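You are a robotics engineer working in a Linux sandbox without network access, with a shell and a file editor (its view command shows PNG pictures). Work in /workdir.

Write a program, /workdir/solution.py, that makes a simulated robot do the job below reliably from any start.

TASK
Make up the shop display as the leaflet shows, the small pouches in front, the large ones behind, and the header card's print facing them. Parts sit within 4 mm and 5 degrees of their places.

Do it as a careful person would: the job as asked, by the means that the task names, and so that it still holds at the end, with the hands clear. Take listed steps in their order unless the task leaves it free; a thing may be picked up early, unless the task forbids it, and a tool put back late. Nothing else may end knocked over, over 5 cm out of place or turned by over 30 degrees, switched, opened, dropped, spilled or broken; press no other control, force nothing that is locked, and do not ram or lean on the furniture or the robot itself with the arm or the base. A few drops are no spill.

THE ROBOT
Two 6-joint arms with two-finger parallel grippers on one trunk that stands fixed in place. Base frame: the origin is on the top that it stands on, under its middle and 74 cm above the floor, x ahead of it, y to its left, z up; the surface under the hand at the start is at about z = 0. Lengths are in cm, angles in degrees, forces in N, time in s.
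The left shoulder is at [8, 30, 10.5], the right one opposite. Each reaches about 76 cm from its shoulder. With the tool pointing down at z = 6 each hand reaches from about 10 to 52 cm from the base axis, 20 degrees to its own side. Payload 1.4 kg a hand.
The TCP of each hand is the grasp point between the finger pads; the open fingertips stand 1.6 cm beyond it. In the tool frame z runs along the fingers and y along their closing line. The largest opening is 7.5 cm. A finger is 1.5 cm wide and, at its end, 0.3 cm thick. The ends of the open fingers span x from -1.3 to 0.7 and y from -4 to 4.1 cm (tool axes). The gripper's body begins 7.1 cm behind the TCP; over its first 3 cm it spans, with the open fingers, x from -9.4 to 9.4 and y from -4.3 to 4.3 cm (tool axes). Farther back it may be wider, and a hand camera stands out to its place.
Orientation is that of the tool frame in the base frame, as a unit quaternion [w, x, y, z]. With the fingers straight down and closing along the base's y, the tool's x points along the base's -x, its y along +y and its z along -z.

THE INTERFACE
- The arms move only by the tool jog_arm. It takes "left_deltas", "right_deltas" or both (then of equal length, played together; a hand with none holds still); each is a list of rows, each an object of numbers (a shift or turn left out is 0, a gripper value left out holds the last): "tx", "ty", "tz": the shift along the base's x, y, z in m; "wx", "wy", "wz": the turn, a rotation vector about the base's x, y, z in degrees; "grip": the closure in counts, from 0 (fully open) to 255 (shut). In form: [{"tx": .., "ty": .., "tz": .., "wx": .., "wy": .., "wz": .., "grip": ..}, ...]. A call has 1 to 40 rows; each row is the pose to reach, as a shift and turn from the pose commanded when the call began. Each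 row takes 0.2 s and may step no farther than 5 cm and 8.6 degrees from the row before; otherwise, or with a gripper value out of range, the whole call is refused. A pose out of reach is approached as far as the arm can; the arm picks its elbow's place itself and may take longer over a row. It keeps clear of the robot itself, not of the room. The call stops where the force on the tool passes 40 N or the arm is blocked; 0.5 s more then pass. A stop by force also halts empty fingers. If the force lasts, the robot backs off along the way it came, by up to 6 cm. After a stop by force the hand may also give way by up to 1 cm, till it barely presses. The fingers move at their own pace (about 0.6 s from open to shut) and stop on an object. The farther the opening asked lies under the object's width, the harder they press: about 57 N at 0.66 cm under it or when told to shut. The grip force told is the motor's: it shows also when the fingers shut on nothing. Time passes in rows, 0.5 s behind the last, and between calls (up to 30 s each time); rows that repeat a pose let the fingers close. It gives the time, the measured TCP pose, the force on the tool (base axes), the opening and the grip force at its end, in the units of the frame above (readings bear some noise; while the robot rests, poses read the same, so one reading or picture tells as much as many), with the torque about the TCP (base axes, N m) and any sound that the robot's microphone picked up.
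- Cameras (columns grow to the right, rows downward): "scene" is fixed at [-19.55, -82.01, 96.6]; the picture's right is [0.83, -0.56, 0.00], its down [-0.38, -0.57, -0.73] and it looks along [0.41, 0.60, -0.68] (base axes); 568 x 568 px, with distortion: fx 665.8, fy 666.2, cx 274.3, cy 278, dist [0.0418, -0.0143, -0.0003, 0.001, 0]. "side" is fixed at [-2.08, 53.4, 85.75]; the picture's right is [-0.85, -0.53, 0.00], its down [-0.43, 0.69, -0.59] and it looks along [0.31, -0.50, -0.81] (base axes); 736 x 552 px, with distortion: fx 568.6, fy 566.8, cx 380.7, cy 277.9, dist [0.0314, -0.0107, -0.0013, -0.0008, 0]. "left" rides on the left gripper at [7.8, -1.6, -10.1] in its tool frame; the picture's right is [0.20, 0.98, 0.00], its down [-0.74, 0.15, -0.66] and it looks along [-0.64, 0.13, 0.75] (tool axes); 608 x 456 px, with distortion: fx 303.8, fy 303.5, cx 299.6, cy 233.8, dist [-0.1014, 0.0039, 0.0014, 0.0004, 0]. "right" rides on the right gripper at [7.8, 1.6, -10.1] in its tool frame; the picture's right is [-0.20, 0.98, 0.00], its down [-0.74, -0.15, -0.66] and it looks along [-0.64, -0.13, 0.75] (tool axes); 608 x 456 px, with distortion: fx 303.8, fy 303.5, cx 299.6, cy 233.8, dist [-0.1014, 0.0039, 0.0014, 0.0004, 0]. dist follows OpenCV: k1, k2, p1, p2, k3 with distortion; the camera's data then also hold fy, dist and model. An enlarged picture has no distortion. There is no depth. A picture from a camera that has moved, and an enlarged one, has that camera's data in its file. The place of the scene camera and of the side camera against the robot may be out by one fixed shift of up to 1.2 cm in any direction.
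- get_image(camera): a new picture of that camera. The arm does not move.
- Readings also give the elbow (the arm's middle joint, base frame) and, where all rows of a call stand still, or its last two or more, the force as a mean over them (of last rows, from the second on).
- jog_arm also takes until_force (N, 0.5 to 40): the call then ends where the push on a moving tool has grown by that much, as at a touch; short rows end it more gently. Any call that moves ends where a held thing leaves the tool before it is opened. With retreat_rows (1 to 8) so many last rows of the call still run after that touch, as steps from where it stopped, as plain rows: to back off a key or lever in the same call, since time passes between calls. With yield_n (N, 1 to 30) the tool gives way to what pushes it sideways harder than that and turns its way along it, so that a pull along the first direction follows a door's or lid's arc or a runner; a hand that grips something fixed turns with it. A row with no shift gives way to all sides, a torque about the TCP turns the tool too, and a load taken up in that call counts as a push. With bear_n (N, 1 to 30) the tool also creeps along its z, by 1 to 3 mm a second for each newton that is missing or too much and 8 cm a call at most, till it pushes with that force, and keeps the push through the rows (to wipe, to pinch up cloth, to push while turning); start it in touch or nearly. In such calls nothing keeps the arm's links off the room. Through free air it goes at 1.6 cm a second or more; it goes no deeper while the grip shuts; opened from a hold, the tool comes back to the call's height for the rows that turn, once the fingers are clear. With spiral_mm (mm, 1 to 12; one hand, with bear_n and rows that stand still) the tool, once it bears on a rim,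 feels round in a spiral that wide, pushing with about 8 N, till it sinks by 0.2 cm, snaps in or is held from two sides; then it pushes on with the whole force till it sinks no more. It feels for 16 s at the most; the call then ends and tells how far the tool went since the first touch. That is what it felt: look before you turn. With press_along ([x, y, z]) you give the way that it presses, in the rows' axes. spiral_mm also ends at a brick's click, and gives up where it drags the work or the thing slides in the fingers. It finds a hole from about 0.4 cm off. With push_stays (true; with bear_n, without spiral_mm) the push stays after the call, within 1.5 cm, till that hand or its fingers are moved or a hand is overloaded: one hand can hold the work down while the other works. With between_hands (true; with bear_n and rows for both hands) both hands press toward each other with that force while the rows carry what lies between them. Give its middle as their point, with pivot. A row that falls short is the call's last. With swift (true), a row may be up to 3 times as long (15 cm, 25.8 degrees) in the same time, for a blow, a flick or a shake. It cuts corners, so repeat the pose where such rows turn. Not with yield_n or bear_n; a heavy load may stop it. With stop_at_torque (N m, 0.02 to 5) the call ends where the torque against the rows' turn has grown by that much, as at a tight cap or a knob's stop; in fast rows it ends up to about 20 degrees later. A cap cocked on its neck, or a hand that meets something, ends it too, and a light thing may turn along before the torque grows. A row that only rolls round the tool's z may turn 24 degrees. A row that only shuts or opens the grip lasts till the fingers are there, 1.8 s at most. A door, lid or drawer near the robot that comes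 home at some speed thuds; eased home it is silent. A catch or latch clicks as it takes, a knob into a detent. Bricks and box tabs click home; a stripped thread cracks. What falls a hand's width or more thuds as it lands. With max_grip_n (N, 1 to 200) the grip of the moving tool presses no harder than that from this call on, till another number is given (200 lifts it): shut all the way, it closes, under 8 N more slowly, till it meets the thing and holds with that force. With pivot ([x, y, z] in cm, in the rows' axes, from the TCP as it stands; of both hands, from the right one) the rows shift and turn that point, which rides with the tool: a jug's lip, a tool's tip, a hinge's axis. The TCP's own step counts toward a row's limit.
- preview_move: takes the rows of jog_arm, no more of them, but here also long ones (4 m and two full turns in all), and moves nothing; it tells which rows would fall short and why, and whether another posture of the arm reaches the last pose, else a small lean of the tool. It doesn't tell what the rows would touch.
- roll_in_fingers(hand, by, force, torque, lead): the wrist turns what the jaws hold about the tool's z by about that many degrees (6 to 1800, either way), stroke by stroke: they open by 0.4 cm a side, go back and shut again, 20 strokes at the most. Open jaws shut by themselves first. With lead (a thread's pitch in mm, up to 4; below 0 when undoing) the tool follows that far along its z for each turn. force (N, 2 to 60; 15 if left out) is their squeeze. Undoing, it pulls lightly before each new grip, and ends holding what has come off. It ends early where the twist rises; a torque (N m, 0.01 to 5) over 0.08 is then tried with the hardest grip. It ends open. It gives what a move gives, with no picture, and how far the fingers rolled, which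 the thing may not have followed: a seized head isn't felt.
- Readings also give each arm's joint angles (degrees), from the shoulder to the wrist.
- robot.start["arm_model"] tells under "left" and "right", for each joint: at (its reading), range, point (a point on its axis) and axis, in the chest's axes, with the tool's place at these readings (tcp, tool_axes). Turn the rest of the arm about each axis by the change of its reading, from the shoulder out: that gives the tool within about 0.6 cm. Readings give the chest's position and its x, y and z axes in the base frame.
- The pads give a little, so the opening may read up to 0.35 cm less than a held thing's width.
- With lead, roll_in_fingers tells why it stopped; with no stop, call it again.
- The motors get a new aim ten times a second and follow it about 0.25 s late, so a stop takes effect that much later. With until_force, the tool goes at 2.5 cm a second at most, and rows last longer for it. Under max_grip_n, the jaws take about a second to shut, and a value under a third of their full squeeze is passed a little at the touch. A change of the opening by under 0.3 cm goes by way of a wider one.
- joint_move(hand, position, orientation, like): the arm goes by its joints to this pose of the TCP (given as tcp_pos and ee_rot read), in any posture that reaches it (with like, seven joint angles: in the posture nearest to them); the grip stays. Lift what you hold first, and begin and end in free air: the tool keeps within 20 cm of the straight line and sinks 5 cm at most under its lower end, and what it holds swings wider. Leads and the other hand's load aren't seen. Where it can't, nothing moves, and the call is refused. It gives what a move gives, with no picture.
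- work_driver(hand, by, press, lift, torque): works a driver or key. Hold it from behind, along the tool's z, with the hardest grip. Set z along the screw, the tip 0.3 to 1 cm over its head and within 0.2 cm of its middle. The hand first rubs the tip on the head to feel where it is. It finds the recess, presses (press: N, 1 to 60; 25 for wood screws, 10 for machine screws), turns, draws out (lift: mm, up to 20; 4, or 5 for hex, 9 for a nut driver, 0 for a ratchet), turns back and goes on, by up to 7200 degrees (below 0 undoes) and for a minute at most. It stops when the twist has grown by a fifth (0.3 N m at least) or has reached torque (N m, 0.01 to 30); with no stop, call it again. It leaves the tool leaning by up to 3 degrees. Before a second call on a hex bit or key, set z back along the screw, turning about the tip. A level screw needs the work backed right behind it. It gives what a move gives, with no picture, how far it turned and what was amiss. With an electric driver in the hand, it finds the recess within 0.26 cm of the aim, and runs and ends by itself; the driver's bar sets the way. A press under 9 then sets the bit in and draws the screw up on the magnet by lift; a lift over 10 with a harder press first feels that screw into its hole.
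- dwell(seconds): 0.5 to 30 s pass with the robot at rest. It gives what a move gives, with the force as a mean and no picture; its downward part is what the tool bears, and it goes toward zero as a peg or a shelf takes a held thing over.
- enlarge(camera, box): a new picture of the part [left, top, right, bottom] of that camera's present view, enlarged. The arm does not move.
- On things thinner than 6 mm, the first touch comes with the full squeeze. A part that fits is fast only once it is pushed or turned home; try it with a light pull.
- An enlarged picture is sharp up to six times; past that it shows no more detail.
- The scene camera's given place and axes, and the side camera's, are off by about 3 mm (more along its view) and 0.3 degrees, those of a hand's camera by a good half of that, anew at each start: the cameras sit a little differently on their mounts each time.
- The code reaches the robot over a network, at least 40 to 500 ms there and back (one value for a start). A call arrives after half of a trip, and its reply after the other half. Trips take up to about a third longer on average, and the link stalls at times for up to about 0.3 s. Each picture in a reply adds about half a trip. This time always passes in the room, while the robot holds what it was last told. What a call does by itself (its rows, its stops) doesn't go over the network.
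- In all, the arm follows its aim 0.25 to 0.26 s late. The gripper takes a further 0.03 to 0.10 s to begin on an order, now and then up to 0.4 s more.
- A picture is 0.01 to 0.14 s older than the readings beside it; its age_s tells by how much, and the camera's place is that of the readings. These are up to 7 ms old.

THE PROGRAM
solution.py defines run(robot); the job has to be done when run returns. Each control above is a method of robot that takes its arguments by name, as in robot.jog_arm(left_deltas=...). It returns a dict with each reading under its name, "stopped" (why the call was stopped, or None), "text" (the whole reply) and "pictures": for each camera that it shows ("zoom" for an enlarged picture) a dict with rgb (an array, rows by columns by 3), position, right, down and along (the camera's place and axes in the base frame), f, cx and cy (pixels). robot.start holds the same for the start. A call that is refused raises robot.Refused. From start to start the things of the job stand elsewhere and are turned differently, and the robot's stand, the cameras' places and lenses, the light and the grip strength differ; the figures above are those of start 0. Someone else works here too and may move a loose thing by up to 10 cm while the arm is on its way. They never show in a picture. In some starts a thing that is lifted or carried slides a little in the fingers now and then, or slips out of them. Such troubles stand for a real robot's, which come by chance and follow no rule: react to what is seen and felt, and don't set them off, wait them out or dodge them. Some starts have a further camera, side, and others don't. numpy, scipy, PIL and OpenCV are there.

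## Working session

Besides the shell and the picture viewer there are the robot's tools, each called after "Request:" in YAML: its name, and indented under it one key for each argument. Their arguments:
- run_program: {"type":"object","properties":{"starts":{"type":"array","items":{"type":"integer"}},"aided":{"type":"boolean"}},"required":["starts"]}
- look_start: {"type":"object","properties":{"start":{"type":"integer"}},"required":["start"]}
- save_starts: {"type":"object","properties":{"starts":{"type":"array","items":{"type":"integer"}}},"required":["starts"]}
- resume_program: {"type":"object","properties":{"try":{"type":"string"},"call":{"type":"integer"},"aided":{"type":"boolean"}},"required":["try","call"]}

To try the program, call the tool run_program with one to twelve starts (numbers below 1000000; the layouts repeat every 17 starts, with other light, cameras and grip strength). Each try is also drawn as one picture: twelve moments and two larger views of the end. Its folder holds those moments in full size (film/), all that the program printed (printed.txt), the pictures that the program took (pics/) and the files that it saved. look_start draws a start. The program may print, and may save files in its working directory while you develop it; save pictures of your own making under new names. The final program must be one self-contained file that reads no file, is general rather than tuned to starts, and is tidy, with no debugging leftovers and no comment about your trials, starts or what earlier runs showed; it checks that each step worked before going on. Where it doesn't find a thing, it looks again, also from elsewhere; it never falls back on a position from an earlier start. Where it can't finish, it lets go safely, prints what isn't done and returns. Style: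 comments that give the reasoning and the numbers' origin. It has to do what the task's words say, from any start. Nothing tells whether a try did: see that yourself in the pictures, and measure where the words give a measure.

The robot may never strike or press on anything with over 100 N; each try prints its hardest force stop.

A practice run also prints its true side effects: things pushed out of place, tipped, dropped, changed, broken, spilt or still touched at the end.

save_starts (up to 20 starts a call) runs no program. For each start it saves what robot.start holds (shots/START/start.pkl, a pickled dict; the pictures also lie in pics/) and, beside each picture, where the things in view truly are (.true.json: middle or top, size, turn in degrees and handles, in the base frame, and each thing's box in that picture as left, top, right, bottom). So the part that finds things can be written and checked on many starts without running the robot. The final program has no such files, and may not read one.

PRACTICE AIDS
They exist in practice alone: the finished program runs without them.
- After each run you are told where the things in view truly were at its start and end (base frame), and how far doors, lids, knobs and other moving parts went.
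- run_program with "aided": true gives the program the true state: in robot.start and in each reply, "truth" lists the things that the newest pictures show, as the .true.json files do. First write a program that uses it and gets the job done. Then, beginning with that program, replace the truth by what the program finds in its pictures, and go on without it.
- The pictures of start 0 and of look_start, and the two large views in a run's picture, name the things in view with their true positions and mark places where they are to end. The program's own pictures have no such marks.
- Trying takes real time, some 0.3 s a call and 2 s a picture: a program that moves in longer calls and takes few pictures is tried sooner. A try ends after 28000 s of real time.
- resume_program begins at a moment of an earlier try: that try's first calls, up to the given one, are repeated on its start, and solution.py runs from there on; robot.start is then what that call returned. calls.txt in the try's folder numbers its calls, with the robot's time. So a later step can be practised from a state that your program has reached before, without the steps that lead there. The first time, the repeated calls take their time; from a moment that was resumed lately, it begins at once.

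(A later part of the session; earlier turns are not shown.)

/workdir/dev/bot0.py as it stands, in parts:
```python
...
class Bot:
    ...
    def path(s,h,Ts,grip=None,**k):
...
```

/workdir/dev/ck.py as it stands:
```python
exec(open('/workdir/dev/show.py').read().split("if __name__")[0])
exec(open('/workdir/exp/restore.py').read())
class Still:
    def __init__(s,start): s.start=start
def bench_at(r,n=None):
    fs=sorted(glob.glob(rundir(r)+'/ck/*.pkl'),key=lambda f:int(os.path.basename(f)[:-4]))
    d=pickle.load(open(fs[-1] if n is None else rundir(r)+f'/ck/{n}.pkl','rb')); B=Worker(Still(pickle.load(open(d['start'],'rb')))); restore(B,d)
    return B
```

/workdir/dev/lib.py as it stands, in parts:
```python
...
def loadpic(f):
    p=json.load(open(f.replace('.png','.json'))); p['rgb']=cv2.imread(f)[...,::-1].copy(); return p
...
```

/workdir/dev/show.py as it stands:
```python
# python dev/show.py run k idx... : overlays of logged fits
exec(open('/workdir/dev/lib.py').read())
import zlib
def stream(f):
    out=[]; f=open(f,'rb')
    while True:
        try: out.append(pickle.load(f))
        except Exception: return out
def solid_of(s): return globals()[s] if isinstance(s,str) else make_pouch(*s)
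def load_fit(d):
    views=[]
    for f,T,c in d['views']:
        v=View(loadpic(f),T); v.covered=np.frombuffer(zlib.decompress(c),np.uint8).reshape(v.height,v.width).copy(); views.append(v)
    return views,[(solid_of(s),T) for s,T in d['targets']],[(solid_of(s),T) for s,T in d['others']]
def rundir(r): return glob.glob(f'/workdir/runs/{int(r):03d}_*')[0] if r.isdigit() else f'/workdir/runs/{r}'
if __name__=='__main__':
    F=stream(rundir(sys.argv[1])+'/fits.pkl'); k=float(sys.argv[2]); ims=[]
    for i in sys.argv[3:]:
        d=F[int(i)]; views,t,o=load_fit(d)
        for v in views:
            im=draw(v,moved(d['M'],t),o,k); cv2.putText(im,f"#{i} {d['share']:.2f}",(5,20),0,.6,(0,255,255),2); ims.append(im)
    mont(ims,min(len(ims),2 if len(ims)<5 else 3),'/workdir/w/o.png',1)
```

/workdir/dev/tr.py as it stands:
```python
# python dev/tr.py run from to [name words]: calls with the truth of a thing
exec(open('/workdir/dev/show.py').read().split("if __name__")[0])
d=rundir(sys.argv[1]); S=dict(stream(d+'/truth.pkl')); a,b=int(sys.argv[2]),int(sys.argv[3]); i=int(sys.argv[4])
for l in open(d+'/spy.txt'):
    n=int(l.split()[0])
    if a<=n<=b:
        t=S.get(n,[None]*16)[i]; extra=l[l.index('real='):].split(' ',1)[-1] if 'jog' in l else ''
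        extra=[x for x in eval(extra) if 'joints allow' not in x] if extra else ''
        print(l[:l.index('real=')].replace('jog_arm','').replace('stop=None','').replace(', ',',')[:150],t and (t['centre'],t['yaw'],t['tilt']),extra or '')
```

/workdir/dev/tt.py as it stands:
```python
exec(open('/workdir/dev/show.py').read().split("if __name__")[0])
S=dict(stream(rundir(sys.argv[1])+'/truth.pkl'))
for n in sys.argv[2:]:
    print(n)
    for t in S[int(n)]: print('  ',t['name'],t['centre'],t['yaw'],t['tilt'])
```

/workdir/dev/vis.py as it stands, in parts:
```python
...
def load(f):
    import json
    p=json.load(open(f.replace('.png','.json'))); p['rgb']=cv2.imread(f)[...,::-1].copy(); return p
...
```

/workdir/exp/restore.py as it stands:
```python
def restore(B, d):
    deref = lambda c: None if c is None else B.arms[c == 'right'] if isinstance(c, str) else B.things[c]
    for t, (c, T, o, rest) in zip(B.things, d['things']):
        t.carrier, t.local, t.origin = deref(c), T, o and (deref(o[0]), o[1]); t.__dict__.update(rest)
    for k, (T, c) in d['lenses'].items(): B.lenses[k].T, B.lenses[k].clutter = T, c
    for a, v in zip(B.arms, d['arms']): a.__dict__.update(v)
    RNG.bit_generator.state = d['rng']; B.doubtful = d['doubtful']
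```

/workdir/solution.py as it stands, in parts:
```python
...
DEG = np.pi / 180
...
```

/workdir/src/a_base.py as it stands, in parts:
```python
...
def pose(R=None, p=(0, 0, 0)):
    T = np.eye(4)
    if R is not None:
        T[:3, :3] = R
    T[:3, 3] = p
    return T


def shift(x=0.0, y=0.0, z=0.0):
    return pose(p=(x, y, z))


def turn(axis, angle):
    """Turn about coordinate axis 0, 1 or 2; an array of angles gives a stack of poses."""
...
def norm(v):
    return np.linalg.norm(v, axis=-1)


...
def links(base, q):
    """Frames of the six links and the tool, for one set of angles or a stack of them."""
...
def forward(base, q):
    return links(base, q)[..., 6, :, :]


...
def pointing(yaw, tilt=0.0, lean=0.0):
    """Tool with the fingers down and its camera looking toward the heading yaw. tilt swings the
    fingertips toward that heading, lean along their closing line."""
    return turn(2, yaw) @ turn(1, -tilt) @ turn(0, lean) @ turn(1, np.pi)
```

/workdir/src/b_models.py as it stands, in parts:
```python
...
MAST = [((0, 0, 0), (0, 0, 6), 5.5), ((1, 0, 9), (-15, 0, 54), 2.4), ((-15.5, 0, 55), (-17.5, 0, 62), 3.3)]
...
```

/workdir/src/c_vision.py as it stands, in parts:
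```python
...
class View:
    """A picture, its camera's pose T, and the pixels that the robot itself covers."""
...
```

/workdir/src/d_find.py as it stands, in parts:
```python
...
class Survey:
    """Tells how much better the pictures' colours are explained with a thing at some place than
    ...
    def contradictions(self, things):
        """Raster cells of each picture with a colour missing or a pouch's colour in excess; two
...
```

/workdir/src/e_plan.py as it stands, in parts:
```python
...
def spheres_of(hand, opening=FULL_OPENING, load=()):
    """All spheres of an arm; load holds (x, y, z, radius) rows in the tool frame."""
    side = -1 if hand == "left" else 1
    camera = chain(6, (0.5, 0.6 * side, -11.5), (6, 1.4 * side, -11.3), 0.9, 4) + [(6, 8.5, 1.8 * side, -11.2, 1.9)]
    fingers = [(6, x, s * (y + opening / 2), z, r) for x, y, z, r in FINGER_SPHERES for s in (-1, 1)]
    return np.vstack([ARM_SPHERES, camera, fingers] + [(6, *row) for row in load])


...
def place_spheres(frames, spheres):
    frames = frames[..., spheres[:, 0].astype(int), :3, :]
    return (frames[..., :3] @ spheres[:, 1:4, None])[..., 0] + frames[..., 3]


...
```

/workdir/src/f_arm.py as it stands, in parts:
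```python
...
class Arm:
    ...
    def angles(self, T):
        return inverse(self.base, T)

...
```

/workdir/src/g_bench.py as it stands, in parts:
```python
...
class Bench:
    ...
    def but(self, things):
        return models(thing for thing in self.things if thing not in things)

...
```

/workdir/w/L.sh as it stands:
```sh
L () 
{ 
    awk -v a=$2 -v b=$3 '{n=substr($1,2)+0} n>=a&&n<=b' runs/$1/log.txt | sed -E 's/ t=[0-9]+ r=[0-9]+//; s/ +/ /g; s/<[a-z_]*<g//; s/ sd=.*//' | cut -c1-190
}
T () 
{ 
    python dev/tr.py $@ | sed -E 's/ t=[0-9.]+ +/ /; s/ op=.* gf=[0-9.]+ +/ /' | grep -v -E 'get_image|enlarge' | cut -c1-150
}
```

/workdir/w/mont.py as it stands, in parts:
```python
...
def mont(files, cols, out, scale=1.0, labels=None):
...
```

```bash
cd /workdir && . w/L.sh; L 022_start105 754 815 | grep -E 'sight|!!|Plan|locate_rack|follow_up' | head -40
```

```text
[754] > fetch header card Plan(0.5 left grip=[-2.5 0. 15. ] -30 - [0. 0.] [0. 3.] None)
[759] fit#443 fitted<follow_up<sight RACK views=1 share=0.62 worst=0.57 n=100 x=[0. 0.23 0.1 0.05 0.03 0.06]
[759] fit#444 fitted<follow_up<sight HEADER views=1 share=0.31 worst=0.32 n=34 x=[ 0. -0. -0. 0.13 2.97 -0.01]
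[759] fit#445 fitted<follow_up<sight RACK views=1 share=0.49 worst=0.44 n=134 x=[-0. -0. -0. 0.05 0.03 -0.09]
[759] !! fetch Surprise("the rack isn't where it was") 
[770] > locate_rack 
[770] > make_room header card Plan(0.5 left grip=[-2.5 0. 15. ] -30 - [0. 0.] [0. 0.] None)
[772] > fetch header card Plan(0.5 left grip=[-2.5 0. 15. ] -30 - [0. 0.] [0. 0.] None)
[777] fit#478 fitted<follow_up<sight RACK views=1 share=0.62 worst=0.58 n=101 x=[ 0.12 -0.12 0.06 0.03 0.05 -0.08]
[777] fit#479 fitted<follow_up<sight HEADER views=1 share=0.26 worst=0.26 n=30 x=[ 0. -0. 0. 0.15 3.16 -0.01]
[777] fit#480 fitted<follow_up<sight RACK views=1 share=0.45 worst=0.39 n=128 x=[ 0.01 -0.02 0.02 0.05 -0.01 -0.1 ]
[777] !! fetch Surprise("the rack isn't where it was") 
[788] > locate_rack 
[788] > make_room header card Plan(1.0 left grip=[-2.5 0. 15. ] -30 - [0. 0.] [0. 3.] None)
[790] > fetch header card Plan(1.0 left grip=[-2.5 0. 15. ] -30 - [0. 0.] [0. 3.] None)
[795] fit#513 fitted<follow_up<sight RACK views=1 share=0.61 worst=0.57 n=98 x=[ 0.06 -0.08 0.08 0.05 0.05 0.04]
[795] fit#514 fitted<follow_up<sight HEADER views=1 share=0.28 worst=0.29 n=34 x=[ 0. -0. -0. 0.15 3.11 -0.01]
[795] fit#515 fitted<follow_up<sight RACK views=1 share=0.45 worst=0.41 n=130 x=[ 0.01 -0.02 0.02 0.05 -0.01 -0.09]
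[795] !! fetch Surprise("the rack isn't where it was") 
[806] > locate_rack 
[806] > make_room header card Plan(1.0 left grip=[-2.5 0. 15. ] -30 - [0. 3.] [0. 3.] None)
[808] > fetch header card Plan(1.0 left grip=[-2.5 0. 15. ] -30 - [0. 3.] [0. 3.] None)
[813] fit#548 fitted<follow_up<sight RACK views=1 share=0.60 worst=0.57 n=104 x=[ 0.11 -0.16 0.06 0.03 0.05 -0.04]
[813] fit#549 fitted<follow_up<sight HEADER views=1 share=0.92 worst=0.52 n=159 x=[-0.01 -0.02 -0. 0.21 4.34 -0.06]
[813] fit#550 fitted<follow_up<sight RACK views=1 share=0.77 worst=0.70 n=266 x=[-0.04 0.04 -0.08 0.1 0.18 -0.1 ]
[813] fit#551 sight HEADER views=1 share=0.94 worst=0.52 n=161 x=[-0.01 0. -0. 0. 0.04 -0.01]
```

```bash
cd /workdir && . w/L.sh; L 022_start105 656 667 | grep -v 'fit#' ; sed -n '659,666p' runs/022_start105/spy.txt | cut -c1-150; L 022_start116 538 548 | grep -v 'fit#'; T 022_start116 540 548 11
```

```text
[657] > give_way left 0.30
[658] > bring large red pouch Plan(0.7 right grip=[0. 0. 8.7] 16 + [30. 0.] [210. 0.] None)
[661] > stand large red pouch Plan(0.7 right grip=[0. 0. 8.7] 16 + [30. 0.] [210. 0.] None)
[662] MEASURED large red pouch True [ 0.07 0.01 -0.15 -0.03 0.08 0.01]
[664] settle 1 [-0.08 0.03 0.17] F [-2.8, -3.1, -3.0]
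[665] settle 0 [0.04 0.13 0.41] F [1.8, 0.0, 0.2]
[665] settle 0 [0.04 0.13 0.41] F [1.8, 0.0, 0.2]
[665] settle 0 [0.04 0.13 0.41] F [1.8, 0.0, 0.2]
[665] !! stand Trouble("the large red pouch doesn't go in") 
[665] > get_clear
[667] > give_way left 0.30
659 t=1260.5 jog_arm right rows=22  tcp=[39.1, -9.12, 26.44] F=[-1.4, -0.8, -2.5] M=[0.0, -0.03, -0.01] op=4.28 gf=49.8 stop=None real=6.0 ["right joi
660 t=1262.3 jog_arm right rows=5  tcp=[29.03, 2.92, 20.16] F=[-4.2, -6.0, -5.6] M=[0.01, -0.06, 0.03] op=4.28 gf=49.8 stop=None real=2.2 ["right join
661 t=1265.1 jog_arm right rows=9  tcp=[29.27, 3.53, 15.75] F=[6.2, 7.9, 4.8] M=[-0.07, 0.06, 0.03] op=4.28 gf=50.7 stop=None real=2.6 ["right joints 
662 get_image {'camera': 'right'} real=1.9
663 t=1267.9 jog_arm right rows=3  tcp=[29.17, 3.59, 13.42] F=[3.2, 3.5, 2.9] M=[-0.08, 0.04, 0.01] op=4.28 gf=50.0 stop=None real=2.4 ["right joints 
664 t=1269.5 jog_arm right rows=3  tcp=[28.98, 3.83, 13.94] F=[-2.8, -3.1, -3.0] M=[0.01, -0.01, 0.01] op=4.28 gf=49.7 stop=None real=1.6 ["right join
665 t=1271.0 jog_arm right rows=3  tcp=[29.1, 3.95, 12.88] F=[1.8, 0.0, 0.2] M=[-0.02, 0.0, -0.01] op=4.28 gf=50.0 stop=None real=1.6 ["right joints a
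666 t=1272.1 jog_arm left rows=1  tcp=[30.43, 39.03, 42.12] F=[0.2, -0.1, -0.8] M=[0.02, 0.03, -0.02] op=5.82 gf=0.1 stop=None real=0.9 ["left joints 
[538] > give_way left 0.30
[539] > bring medium blue pouch Plan(1.7 right grip=[0. 0. 6.9] 32 + [0. 0.] [75. 0.] None)
[541] > stand medium blue pouch Plan(1.7 right grip=[0. 0. 6.9] 32 + [0. 0.] [75. 0.] None)
[542] MEASURED medium blue pouch True [ 0.04 0.04 -0. -0.01 0.07 0. ]
[544] settle 1 [ 0.05 -0.1 -0.1 ] F [0.2, -0.5, -1.7]
[545] settle 0 [ 0.08 -0. 0.19] F [1.0, 4.3, 1.4]
[546] settle 0 [0.01 0.09 0.38] F [3.3, 6.6, 0.9]
[546] settle 0 [0.01 0.09 0.38] F [3.3, 6.6, 0.9]
[546] settle 0 [0.01 0.09 0.38] F [3.3, 6.6, 0.9]
[546] !! stand Trouble("the medium blue pouch doesn't go in") 
[546] > get_clear
[548] > give_way left 0.30
540 right rows=15  tcp=[17.8,19.45,19.39] F=[-0.6,-3.6,-2.4] M=[0.02,0.02,-0.04] ([18.4, 18.4, 16.0], -3.0, 1) 
541 right rows=7  tcp=[18.03,19.9,14.78] F=[3.2,11.6,3.9] M=[-0.07,0.03,-0.11] ([18.5, 18.8, 11.3], -3.0, 1) 
543 right rows=3  tcp=[17.94,20.01,12.4] F=[2.0,5.1,2.1] M=[-0.06,-0.02,0.0] ([18.5, 18.9, 8.9], -3.0, 1) 
544 right rows=3  tcp=[17.81,20.19,12.83] F=[0.2,-0.5,-1.7] M=[-0.03,-0.02,0.0] ([18.5, 19.0, 9.3], -3.0, 1) 
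545 right rows=3  tcp=[17.84,20.28,11.82] F=[1.0,4.3,1.4] M=[-0.04,0.0,0.01] ([18.5, 19.1, 8.3], -3.0, 1) 
546 right rows=3  tcp=[17.75,20.37,9.72] F=[3.3,6.6,0.9] M=[-0.08,0.01,0.0] ([18.5, 19.2, 6.2], -3.0, 1) 
547 left rows=1  tcp=[28.79,38.94,36.98] F=[-0.5,-0.3,1.7] M=[-0.03,0.03,-0.01] ([18.4, 19.2, 6.2], -3.0, 1) 
548 right rows=1  tcp=[17.87,20.06,9.38] F=[-0.9,-2.7,-0.8] M=[0.01,-0.01,-0.03] ([18.4, 18.9, 5.9], -3.0, 1) 
```

```bash
cd /workdir && . w/L.sh; L 022_start118 826 842 | cut -c1-170; T 022_start118 833 842 6; L 022_start118 850 920 | grep -E 'Plan|MEASURED|OFFSET|TRUTH|!!'
```

```text
[826] news 0
[827] fit#465 fitted<follow_up<sight RACK views=1 share=0.62 worst=0.58 n=98 x=[-0.1 0.1 0.09 0.04 0.05 0.26]
[827] fit#466 fitted<follow_up<sight HEADER views=1 share=0.98 worst=0.53 n=154 x=[-0.01 -0.02 -0. -0.5 4.49 -0.06]
[827] fit#467 fitted<follow_up<sight RACK views=1 share=0.79 worst=0.68 n=252 x=[-0.03 0.03 -0.05 0.08 0.14 -0.07]
[827] fit#468 sight HEADER views=1 share=0.99 worst=0.53 n=154 x=[-0.01 0.01 -0. -0. 0.03 -0.01]
[830] settle 2 [ 0.32 -0.15 0.35 0.26 -0.14 0.35] F [-1.3, -2.1, 1.1]
[831] ** TRUTH header card [45.8, 46.1, 9.0] -> [46.4, 46.2, 9.0] yaw -84.0 -82.0 tilt 6 9
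[833] settle 2 [ 1.54 -0.83 2.42 1.22 -0.83 2.4 ] F [0.8, -4.7, 11.2]
[835] settle 2 [ 1.59 -0.72 2.42 1.27 -0.73 2.4 ] F [4.5, -3.9, 13.8]
[836] ** TRUTH header card [46.7, 46.5, 9.0] -> [46.0, 46.3, 9.0] yaw -80.0 -80.0 tilt 9 3
[838] !! fetch Surprise('the hand has met something at the header card') 
[838] > get_clear
[840] > survey
[842] > overview
833 left rows=3  tcp=[45.17,47.65,17.96] F=[0.8,-4.7,11.2] M=[-0.11,-0.27,-0.1] ([46.7, 46.4, 9.0], -80.0, 9) 
834 left rows=3  tcp=[45.17,47.7,17.97] F=[1.0,-4.8,10.5] M=[-0.14,-0.31,-0.16] ([46.7, 46.4, 9.0], -80.0, 9) 
835 left rows=3  tcp=[45.22,47.76,17.96] F=[4.5,-3.9,13.8] M=[-0.14,-0.33,-0.14] ([46.7, 46.5, 9.0], -80.0, 9) 
836 left rows=2  tcp=[45.35,47.64,17.89] F=[-9.6,-1.5,-6.8] M=[0.04,-0.11,0.02] ([46.0, 46.3, 9.0], -80.0, 3) 
837 left rows=3 102 tcp=[45.34,47.59,17.91] F=[-3.1,-1.0,-1.8] M=[0.0,-0.05,-0.03] ([46.1, 46.3, 9.0], -80.0, 5) 
838 left rows=5  tcp=[43.91,44.43,22.38] F=[3.4,1.8,0.4] M=[0.0,-0.02,-0.03] ([46.1, 46.3, 9.0], -80.0, 5) 
839 left rows=1  tcp=[43.88,44.37,22.32] F=[-1.9,0.5,-2.3] M=[0.01,-0.03,-0.03] ([46.1, 46.3, 9.0], -80.0, 5) 
840 right rows=1  tcp=[24.17,-13.95,16.27] F=[-1.6,-0.6,-2.1] M=[0.01,-0.04,-0.02] ([46.1, 46.3, 9.0], -80.0, 5) 
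[850] > fetch header card Plan(1.7 left grip=[ 0. 0. 12.2] -20 - [0. 9.] [0. 3.] None)
[856] ** TRUTH header card [46.1, 46.3, 9.0] -> [45.5, 46.2, 9.1] yaw -80.0 -80.0 tilt 5 0
[859] ** TRUTH header card [45.5, 46.2, 9.1] -> [45.1, 46.1, 9.1] yaw -80.0 -80.0 tilt 0 3
[861] > bring header card Plan(1.7 left grip=[ 0. 0. 12.2] -20 - [0. 9.] [0. 3.] None)
[867] MEASURED header card True [-0.21 0.02 0.11 -0.24 0.04 0. ]
[868] > insert header card Plan(1.7 left grip=[ 0. 0. 12.2] -20 - [0. 9.] [0. 3.] None)
[872] MEASURED header card True [-0.05 -0.1 -0.04 0.58 -0.05 0.01]
[879] MEASURED header card True [-0.01 0.04 -0. -0.38 0.05 -0.04]
[896] MEASURED header card True [-0.01 -0.02 -0.06 -0.09 -0.02 -0. ]
[907] OFFSET header card 0.24 [-0. -0. 0.05]
[920] OFFSETS ['0.03', '0.07', '0.03', '0.04', '0.06', '0.15', '0.08', '0.09', '0.15', '0.07', '0.07', '0.19', '0.06', '0.11', '0.24', '0.04', '0.20', '0.23']
```

```bash
cd /workdir && . w/L.sh; L 022_start121 325 340 | cut -c1-170; T 022_start121 331 341 7;  L 022_start122 360 390 | grep -v 'fit#' | cut -c1-170; sed -n '370p;386p' runs/022_start122/spy.txt | cut -c1-600
```

```text
[326] > glance
[328] news 0
[329] fit#240 sight (7.1, 4) views=1 share=0.96 worst=0.87 n=47 x=[-0.14 -0.12 0.07 -0.05 0.01 0. ]
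[329] fit#241 sight (8.9, 4) views=1 share=0.43 worst=0.32 n=22 x=[ 0.13 0.02 -0.02 -0.01 0.03 -0. ]
[329] fit#242 sight (10.7, 4) views=1 share=0.13 worst=0.16 n=7 x=[-0.47 -0.03 0.01 0.02 -0.07 0. ]
[330] ** TRUTH small blue pouch [13.3, -18.9, 3.6] -> [8.8, -13.3, 3.6] yaw -78.0 -81.0 tilt 0 0
[330] settle 0 [-0.04 -0.15 0.17 -0.06 -0.15 0.17] F [-0.8, 7.7, -2.4]
[333] settle 2 [-0. -0.08 0.56 -0.01 -0.07 0.55] F [-0.6, 3.6, 2.0]
[333] settle 0 [-0. -0.08 0.56 -0.01 -0.07 0.55] F [-0.6, 3.6, 2.0]
[336] ** TRUTH small blue pouch [8.8, -13.3, 3.6] -> [9.2, -11.8, 4.1] yaw -81.0 -77.0 tilt 0 22
[337] ** TRUTH small blue pouch [9.2, -11.8, 4.1] -> [8.9, -13.2, 3.6] yaw -77.0 -79.0 tilt 22 0
[337] !! fetch Surprise('the fingers missed the small blue pouch') 
[337] > get_clear
[339] > give_way right 0.30
[340] > survey
331 left rows=3  tcp=[14.19,-17.56,5.84] F=[0.0,1.3,2.1] M=[-0.02,0.07,-0.03] ([8.8, -13.3, 3.6], -81.0, 0) 
332 left rows=3  tcp=[14.31,-17.57,5.8] F=[0.1,2.9,1.6] M=[0.0,-0.02,0.03] ([8.8, -13.3, 3.6], -81.0, 0) 
333 left rows=3  tcp=[14.33,-17.57,5.79] F=[-0.6,3.6,2.0] M=[-0.08,0.03,-0.03] ([8.8, -13.3, 3.6], -81.0, 0) 
334 left rows=3 255 tcp=[14.37,-17.29,4.65] F=[-0.3,0.8,-0.9] M=[0.0,0.01,-0.03] ([8.8, -13.3, 3.6], -81.0, 0) 
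335 left rows=1  tcp=[14.17,-17.33,4.68] F=[0.3,-13.5,2.0] M=[0.02,0.11,0.05] ([8.8, -13.3, 3.6], -81.0, 0) 
336 left rows=3 24 tcp=[14.6,-16.29,5.34] F=[1.1,2.4,2.2] M=[0.02,0.07,-0.09] ([9.2, -11.8, 4.1], -77.0, 22) 
337 left rows=7  tcp=[14.5,-17.44,12.86] F=[0.6,-2.0,0.3] M=[-0.03,0.04,0.01] ([8.9, -13.2, 3.6], -79.0, 0) 
338 left rows=1  tcp=[14.67,-17.29,12.79] F=[0.6,12.3,-4.1] M=[-0.12,-0.02,0.05] ([8.9, -13.2, 3.6], -79.0, 0) 
339 right rows=1  tcp=[28.59,-23.85,35.33] F=[-1.7,0.9,0.4] M=[-0.02,-0.01,0.0] ([8.9, -13.2, 3.6], -79.0, 0) 
340 left rows=2  tcp=[14.54,-17.4,14.39] F=[0.1,5.7,-3.6] M=[-0.06,-0.01,-0.01] ([8.9, -13.2, 3.6], -79.0, 0) 
[361] > glance
[363] news 0
[365] settle 0 [0.14 0.03 0.19 0.14 0.04 0.19] F [0.2, 0.5, 1.9]
[370] !! fetch Trouble('the left arm fell short') 
[370] > get_clear
[372] > give_way right 0.30
[373] CHECKPOINT 373
[373] === MOVE small blue pouch
[373] > move small blue pouch
[373] > plan small blue pouch
[373] > make_room small blue pouch Plan(2.1 left grip=[0. 0. 5.1] 0 + [255. 0.] [135. 0.] None)
[373] > give_way right 1.50
[373] > fetch small blue pouch Plan(2.1 left grip=[0. 0. 5.1] 0 + [255. 0.] [135. 0.] None)
[375] > glance
[377] news 0
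[381] settle 2 [-0.01 0.14 -0.18 -0.01 0.12 -0.18] F [1.1, -0.8, -0.1]
[386] !! fetch Trouble('the left arm fell short') 
[386] > get_clear
[388] > give_way right 0.30
[389] CHECKPOINT 389
[389] === MOVE small blue pouch
[389] > move small blue pouch
[389] > plan small blue pouch
[389] > make_room small blue pouch Plan(2.7 left grip=[0. 0. 5.1] 8 + [255. 0.] [225. 0.] None)
[389] > give_way right 1.50
[389] > fetch small blue pouch Plan(2.7 left grip=[0. 0. 5.1] 8 + [255. 0.] [225. 0.] None)
370 t=566.3 jog_arm left rows=6  tcp=[7.82, 2.79, 13.41] F=[-0.4, 1.2, -2.7] M=[-0.02, 0.01, -0.02] op=6.79 gf=0.0 stop=None real=1.1 ["left joints allow a turn about the tool's z of: [90.0, -70.0]"]
386 t=582.2 jog_arm left rows=6  tcp=[7.8, 2.92, 13.43] F=[0.3, 1.4, -1.7] M=[-0.03, -0.02, 0.02] op=6.79 gf=0.0 stop=None real=1.5 ["left joints allow a turn about the tool's z of: [90.0, -60.0]"]
```

```bash
cd /workdir && sed -n '364,368p;382,384p' runs/022_start122/spy.txt | sed 's/"left joints allow[^"]*", //' | cut -c1-560; . w/L.sh; L 022_start122 358 360 | grep Plan | head -2;  L 022_start115 496 502 | cut -c1-170; grep -n 'TRUTH' runs/022_start115/log.txt | grep -v -E 'divider|header' | head
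```

```text
364 get_image {'camera': 'left'} real=2.4
365 t=560.6 jog_arm left rows=6  tcp=[7.85, 2.79, 8.4] F=[0.2, 0.5, 1.9] M=[0.08, 0.0, 0.05] op=6.79 gf=0.1 stop=None real=1.3 ["left joints allow a turn about the tool's z of: [70.0, -20.0]"]
366 t=561.8 jog_arm left rows=3  tcp=[7.75, 2.69, 6.44] F=[0.2, -0.7, 0.6] M=[0.0, 0.01, 0.03] op=6.79 gf=0.0 stop=None real=0.9 ["left hand out of reach, approached as far as the arm can: row 3 (row 3: the arm would meet the robot's body; short by 0.8 cm and 0.0 degrees)", "left joints allow a turn about the tool's z of: [0.0, -10.0]"]
367 t=562.5 joint_move left rows=0  tcp=[7.74, 2.75, 6.48] F=[-0.2, 1.9, -0.4] M=[0.0, -0.03, 0.02] op=6.79 gf=0.1 stop=None real=0.7 []
368 t=563.3 jog_arm left rows=1  tcp=[7.75, 2.75, 6.48] F=[0.1, 0.4, -0.8] M=[-0.02, -0.02, 0.03] op=6.79 gf=0.0 stop=None real=0.6 ["left joints allow a turn about the tool's z of: [30.0, -10.0]"]
382 t=577.7 jog_arm left rows=3  tcp=[7.71, 2.65, 6.46] F=[0.3, 0.6, 0.3] M=[-0.01, 0.04, 0.01] op=6.79 gf=0.0 stop=None real=0.9 ["left hand out of reach, approached as far as the arm can: row 3 (row 3: the arm would meet the robot's body; short by 0.7 cm and 0.0 degrees)", "left joints allow a turn about the tool's z of: [0.0, -10.0]"]
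383 t=578.5 joint_move left rows=0  tcp=[7.71, 2.71, 6.47] F=[-0.6, 2.4, -0.4] M=[-0.03, -0.04, -0.01] op=6.79 gf=0.0 stop=None real=0.6 []
384 t=579.3 jog_arm left rows=1  tcp=[7.72, 2.71, 6.47] F=[-0.2, 0.6, 0.4] M=[-0.03, 0.03, -0.01] op=6.79 gf=0.1 stop=None real=0.7 ["left joints allow a turn about the tool's z of: [30.0, -10.0]"]
[358] > make_room small blue pouch Plan(2.1 left grip=[0. 0. 5.1] 0 + [255. 0.] [135. 0.] None)
[359] > fetch small blue pouch Plan(2.1 left grip=[0. 0. 5.1] 0 + [255. 0.] [135. 0.] None)
[496] fit#318 fitted<follow_up<views_of_tray TRAY views=1 share=0.83 worst=0.77 n=732 x=[ 0.01 -0.02 0.04 0. -0.26 0.01]
[496] fit#319 inspect (8.9, 4) views=1 share=0.96 worst=0.87 n=54 x=[ 0.04 0.06 0. -0.01 0.01 -0. ]
[496] fit#320 inspect (8.9, 4) views=1 share=0.96 worst=0.90 n=54 x=[-0.01 0.07 0.11 -0.15 0.04 -0. ]
[496] OFFSET medium blue pouch 0.03 [-0. -0.03 0. ]
[496] CHECKPOINT 496
[496] === MOVE medium orange pouch
[496] > move medium orange pouch
[496] > plan medium orange pouch
[496] > make_room medium orange pouch Plan(6.2 right grip=[0. 0. 6.9] 48 + [45. 0.] [60. 0.] [20. 0.])
[496] > give_way left 1.50
[496] > fetch medium orange pouch Plan(6.2 right grip=[0. 0. 6.9] 48 + [45. 0.] [60. 0.] [20. 0.])
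[498] > glance
[500] news 0
[501] fit#321 sight (7.1, 5) views=1 share=0.00 worst=0.10 n=0 x=[0. 0. 0. 0. 0. 0.]
[501] fit#322 sight (8.9, 5) views=1 share=0.30 worst=0.29 n=15 x=[-0.03 0.92 0.13 -0.09 0. -0. ]
[501] fit#323 sight (10.7, 5) views=1 share=0.42 worst=0.35 n=22 x=[-2.02 -0.29 -0.19 0.02 -0.28 -0. ]
[501] !! fetch Surprise("the medium orange pouch isn't where it was") 
[501] > get_clear
```

```bash
cd /workdir && cat > dev/m1.py <<'E'
exec(open('/workdir/dev/ck.py').read())
B=bench_at('022_start122',373); arm=B.arms[0]; p=B.pouches[0]
for tcp,yaw in (((7.75,2.69,6.44),255),):
    for y in (255,):
        T=p.pose@turn(2,y*DEG)@shift(z=5.1)@pointing(0,0); q=arm.angles(T); print('true',T[:3,3],'reading',forward(arm.nominal,q-arm.errors[:6])[:3,3])
        q=arm.angles(shift(z=0.8)@T)
        S=spheres_of('left',6.8); P=place_spheres(links(arm.nominal,q-arm.errors[:6]),S)
        for a,b,r in MAST:
            a,b=np.array(a,float),np.array(b,float); u=np.clip((P-a)@(b-a)/((b-a)@(b-a)),0,1); d=norm(P-a-u[:,None]*(b-a))-r-S[:,4]; i=d.argsort()[:3]; print(d[i],S[i],P[i])
E
python dev/m1.py; python dev/show.py 022_start115 1.5 322; python dev/tt.py 022_start115 501 | grep -i 'pouch'; python - <<'E'
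import pickle,glob
for n in (496,):
    d=pickle.load(open(f'/workdir/runs/022_start115/ck/{n}.pkl','rb')); print([t[1][:2,3].round(1).tolist() for t in d['things'][14:]])
E
ls runs/022_start115/ck | sort -n | tr '\n' ' '
```

```text
true [9.859 3.857 5.117] reading [7.682 2.739 5.477]
[-0.135 -0.107  0.043] [[ 6.    0.3  -3.6   0.3   0.35]
 [ 6.    0.35 -3.5   1.3   0.3 ]
 [ 6.    0.2  -3.65 -1.    0.45]] [[ 5.703 -0.289  6.208]
 [ 5.688 -0.24   5.203]
 [ 5.793 -0.298  7.509]]
[1.763 1.812 1.909] [[  6.     0.1   -3.9   -2.5    0.65]
 [  6.     8.5   -1.8  -11.2    1.9 ]
 [  6.    -0.1   -4.2   -4.2    0.9 ]] [[ 5.79  -0.47   9.024]
 [-0.422  5.927 17.458]
 [ 5.856 -0.721 10.742]]
[25.65  26.816 26.97 ] [[ 2.     5.    -2.     6.     3.5  ]
 [ 2.     9.     0.     6.     3.6  ]
 [ 2.    12.875  0.     6.     3.6  ]] [[ 6.354 18.456 39.679]
 [ 9.026 15.427 37.758]
 [ 9.717 12.099 35.898]]
   small blue pouch [31.3, 30.1, 4.2] -68.0 0
   small orange pouch [31.6, 23.9, 4.2] -101.0 0
   small red pouch [31.6, 17.3, 4.2] -100.0 0
   small green pouch [31.8, 11.0, 4.2] 118.0 0
   medium blue pouch [37.6, 30.2, 5.1] -118.0 0
   medium orange pouch [21.9, 9.4, 4.5] -95.0 0
   medium red pouch [39.1, -14.6, 4.5] -94.0 0
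   medium green pouch [34.8, 2.5, 4.5] 109.0 0
   large blue pouch [40.4, -7.3, 5.4] -1.0 0
[[60.9, -5.2], [38.1, -16.3], [33.6, 1.1], [39.3, -8.8], [19.5, 6.8], [45.6, -1.3], [45.9, -8.5]]
40.pkl 104.pkl 160.pkl 217.pkl 268.pkl 325.pkl 354.pkl 382.pkl 407.pkl 434.pkl 467.pkl 496.pkl 513.pkl 538.pkl 567.pkl 593.pkl 622.pkl 649.pkl 675.pkl 702.pkl 727.pkl 756.pkl 798.pkl 811.pkl 814.pkl 822.pkl 824.pkl 826.pkl 834.pkl 836.pkl 845.pkl 
```

View /workdir/w/o.png

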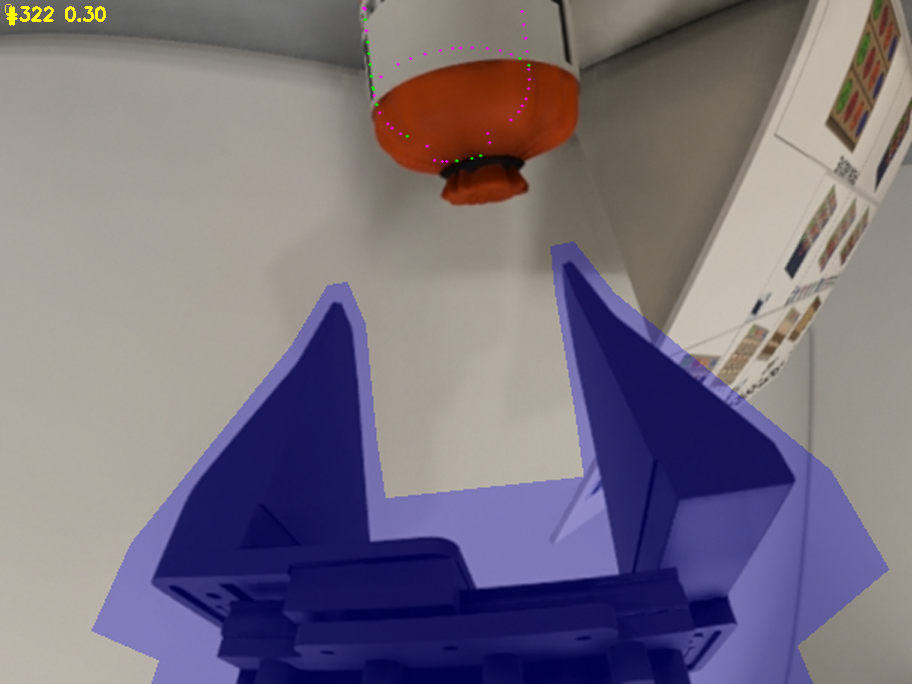

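```bash
cd /workdir && for r in $(ls runs | grep 022_); do echo -n "$r: "; grep -E ' news [0-9]+' runs/$r/log.txt | awk '{n=substr($1,2); if ($NF>8) printf "%s:%s ", n, $NF}'; echo; done; grep -n 'TRUTH' runs/022_start126/log.txt runs/022_start123/log.txt | grep -v -E 'divider|header' | cut -c1-170 | head
```

```text
022_start105: 
022_start112: 715:12 
022_start113: 
022_start114: 
022_start115: 
022_start116: 
022_start118: 49:15 
022_start121: 
022_start122: 
022_start123: 8:36 23:34 130:10 
022_start126: 345:46 441:43 457:44 588:17 647:26 
022_start127: 
```

```bash
cd /workdir && cat > dev/gl.py <<'E'
exec(open('/workdir/dev/ck.py').read())
r=sys.argv[1]; ims=[]
for n in map(int,sys.argv[2:]):
    ck=max(int(os.path.basename(f)[:-4]) for f in glob.glob(rundir(r)+'/ck/*') if int(os.path.basename(f)[:-4])<=n)
    B=bench_at(r,ck)
    for l in open(rundir(r)+'/spy.txt'):
        pass
    for k,name in ((n-1,'scene'),(n,'side')):
        pic=loadpic(rundir(r)+f'/my/{k:04d}_{name}.png'); v=View(pic,B.lenses[name].T)
        odd=next(Survey([v]).contradictions(B.but(())))&~B.lenses[name].clutter
        im=pic['rgb'].copy(); m=cv2.resize(odd.astype(np.uint8),None,fx=3,fy=3,interpolation=0)[:im.shape[0],:im.shape[1]]
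        c,_=cv2.findContours(m,cv2.RETR_EXTERNAL,cv2.CHAIN_APPROX_NONE); cv2.drawContours(im,c,-1,(255,0,255),1); ims.append(np.ascontiguousarray(im[...,::-1]))
mont(ims,2,'/workdir/w/o.png',1)
E
python dev/gl.py 022_start126 345 441
```

```text
(no output)
```

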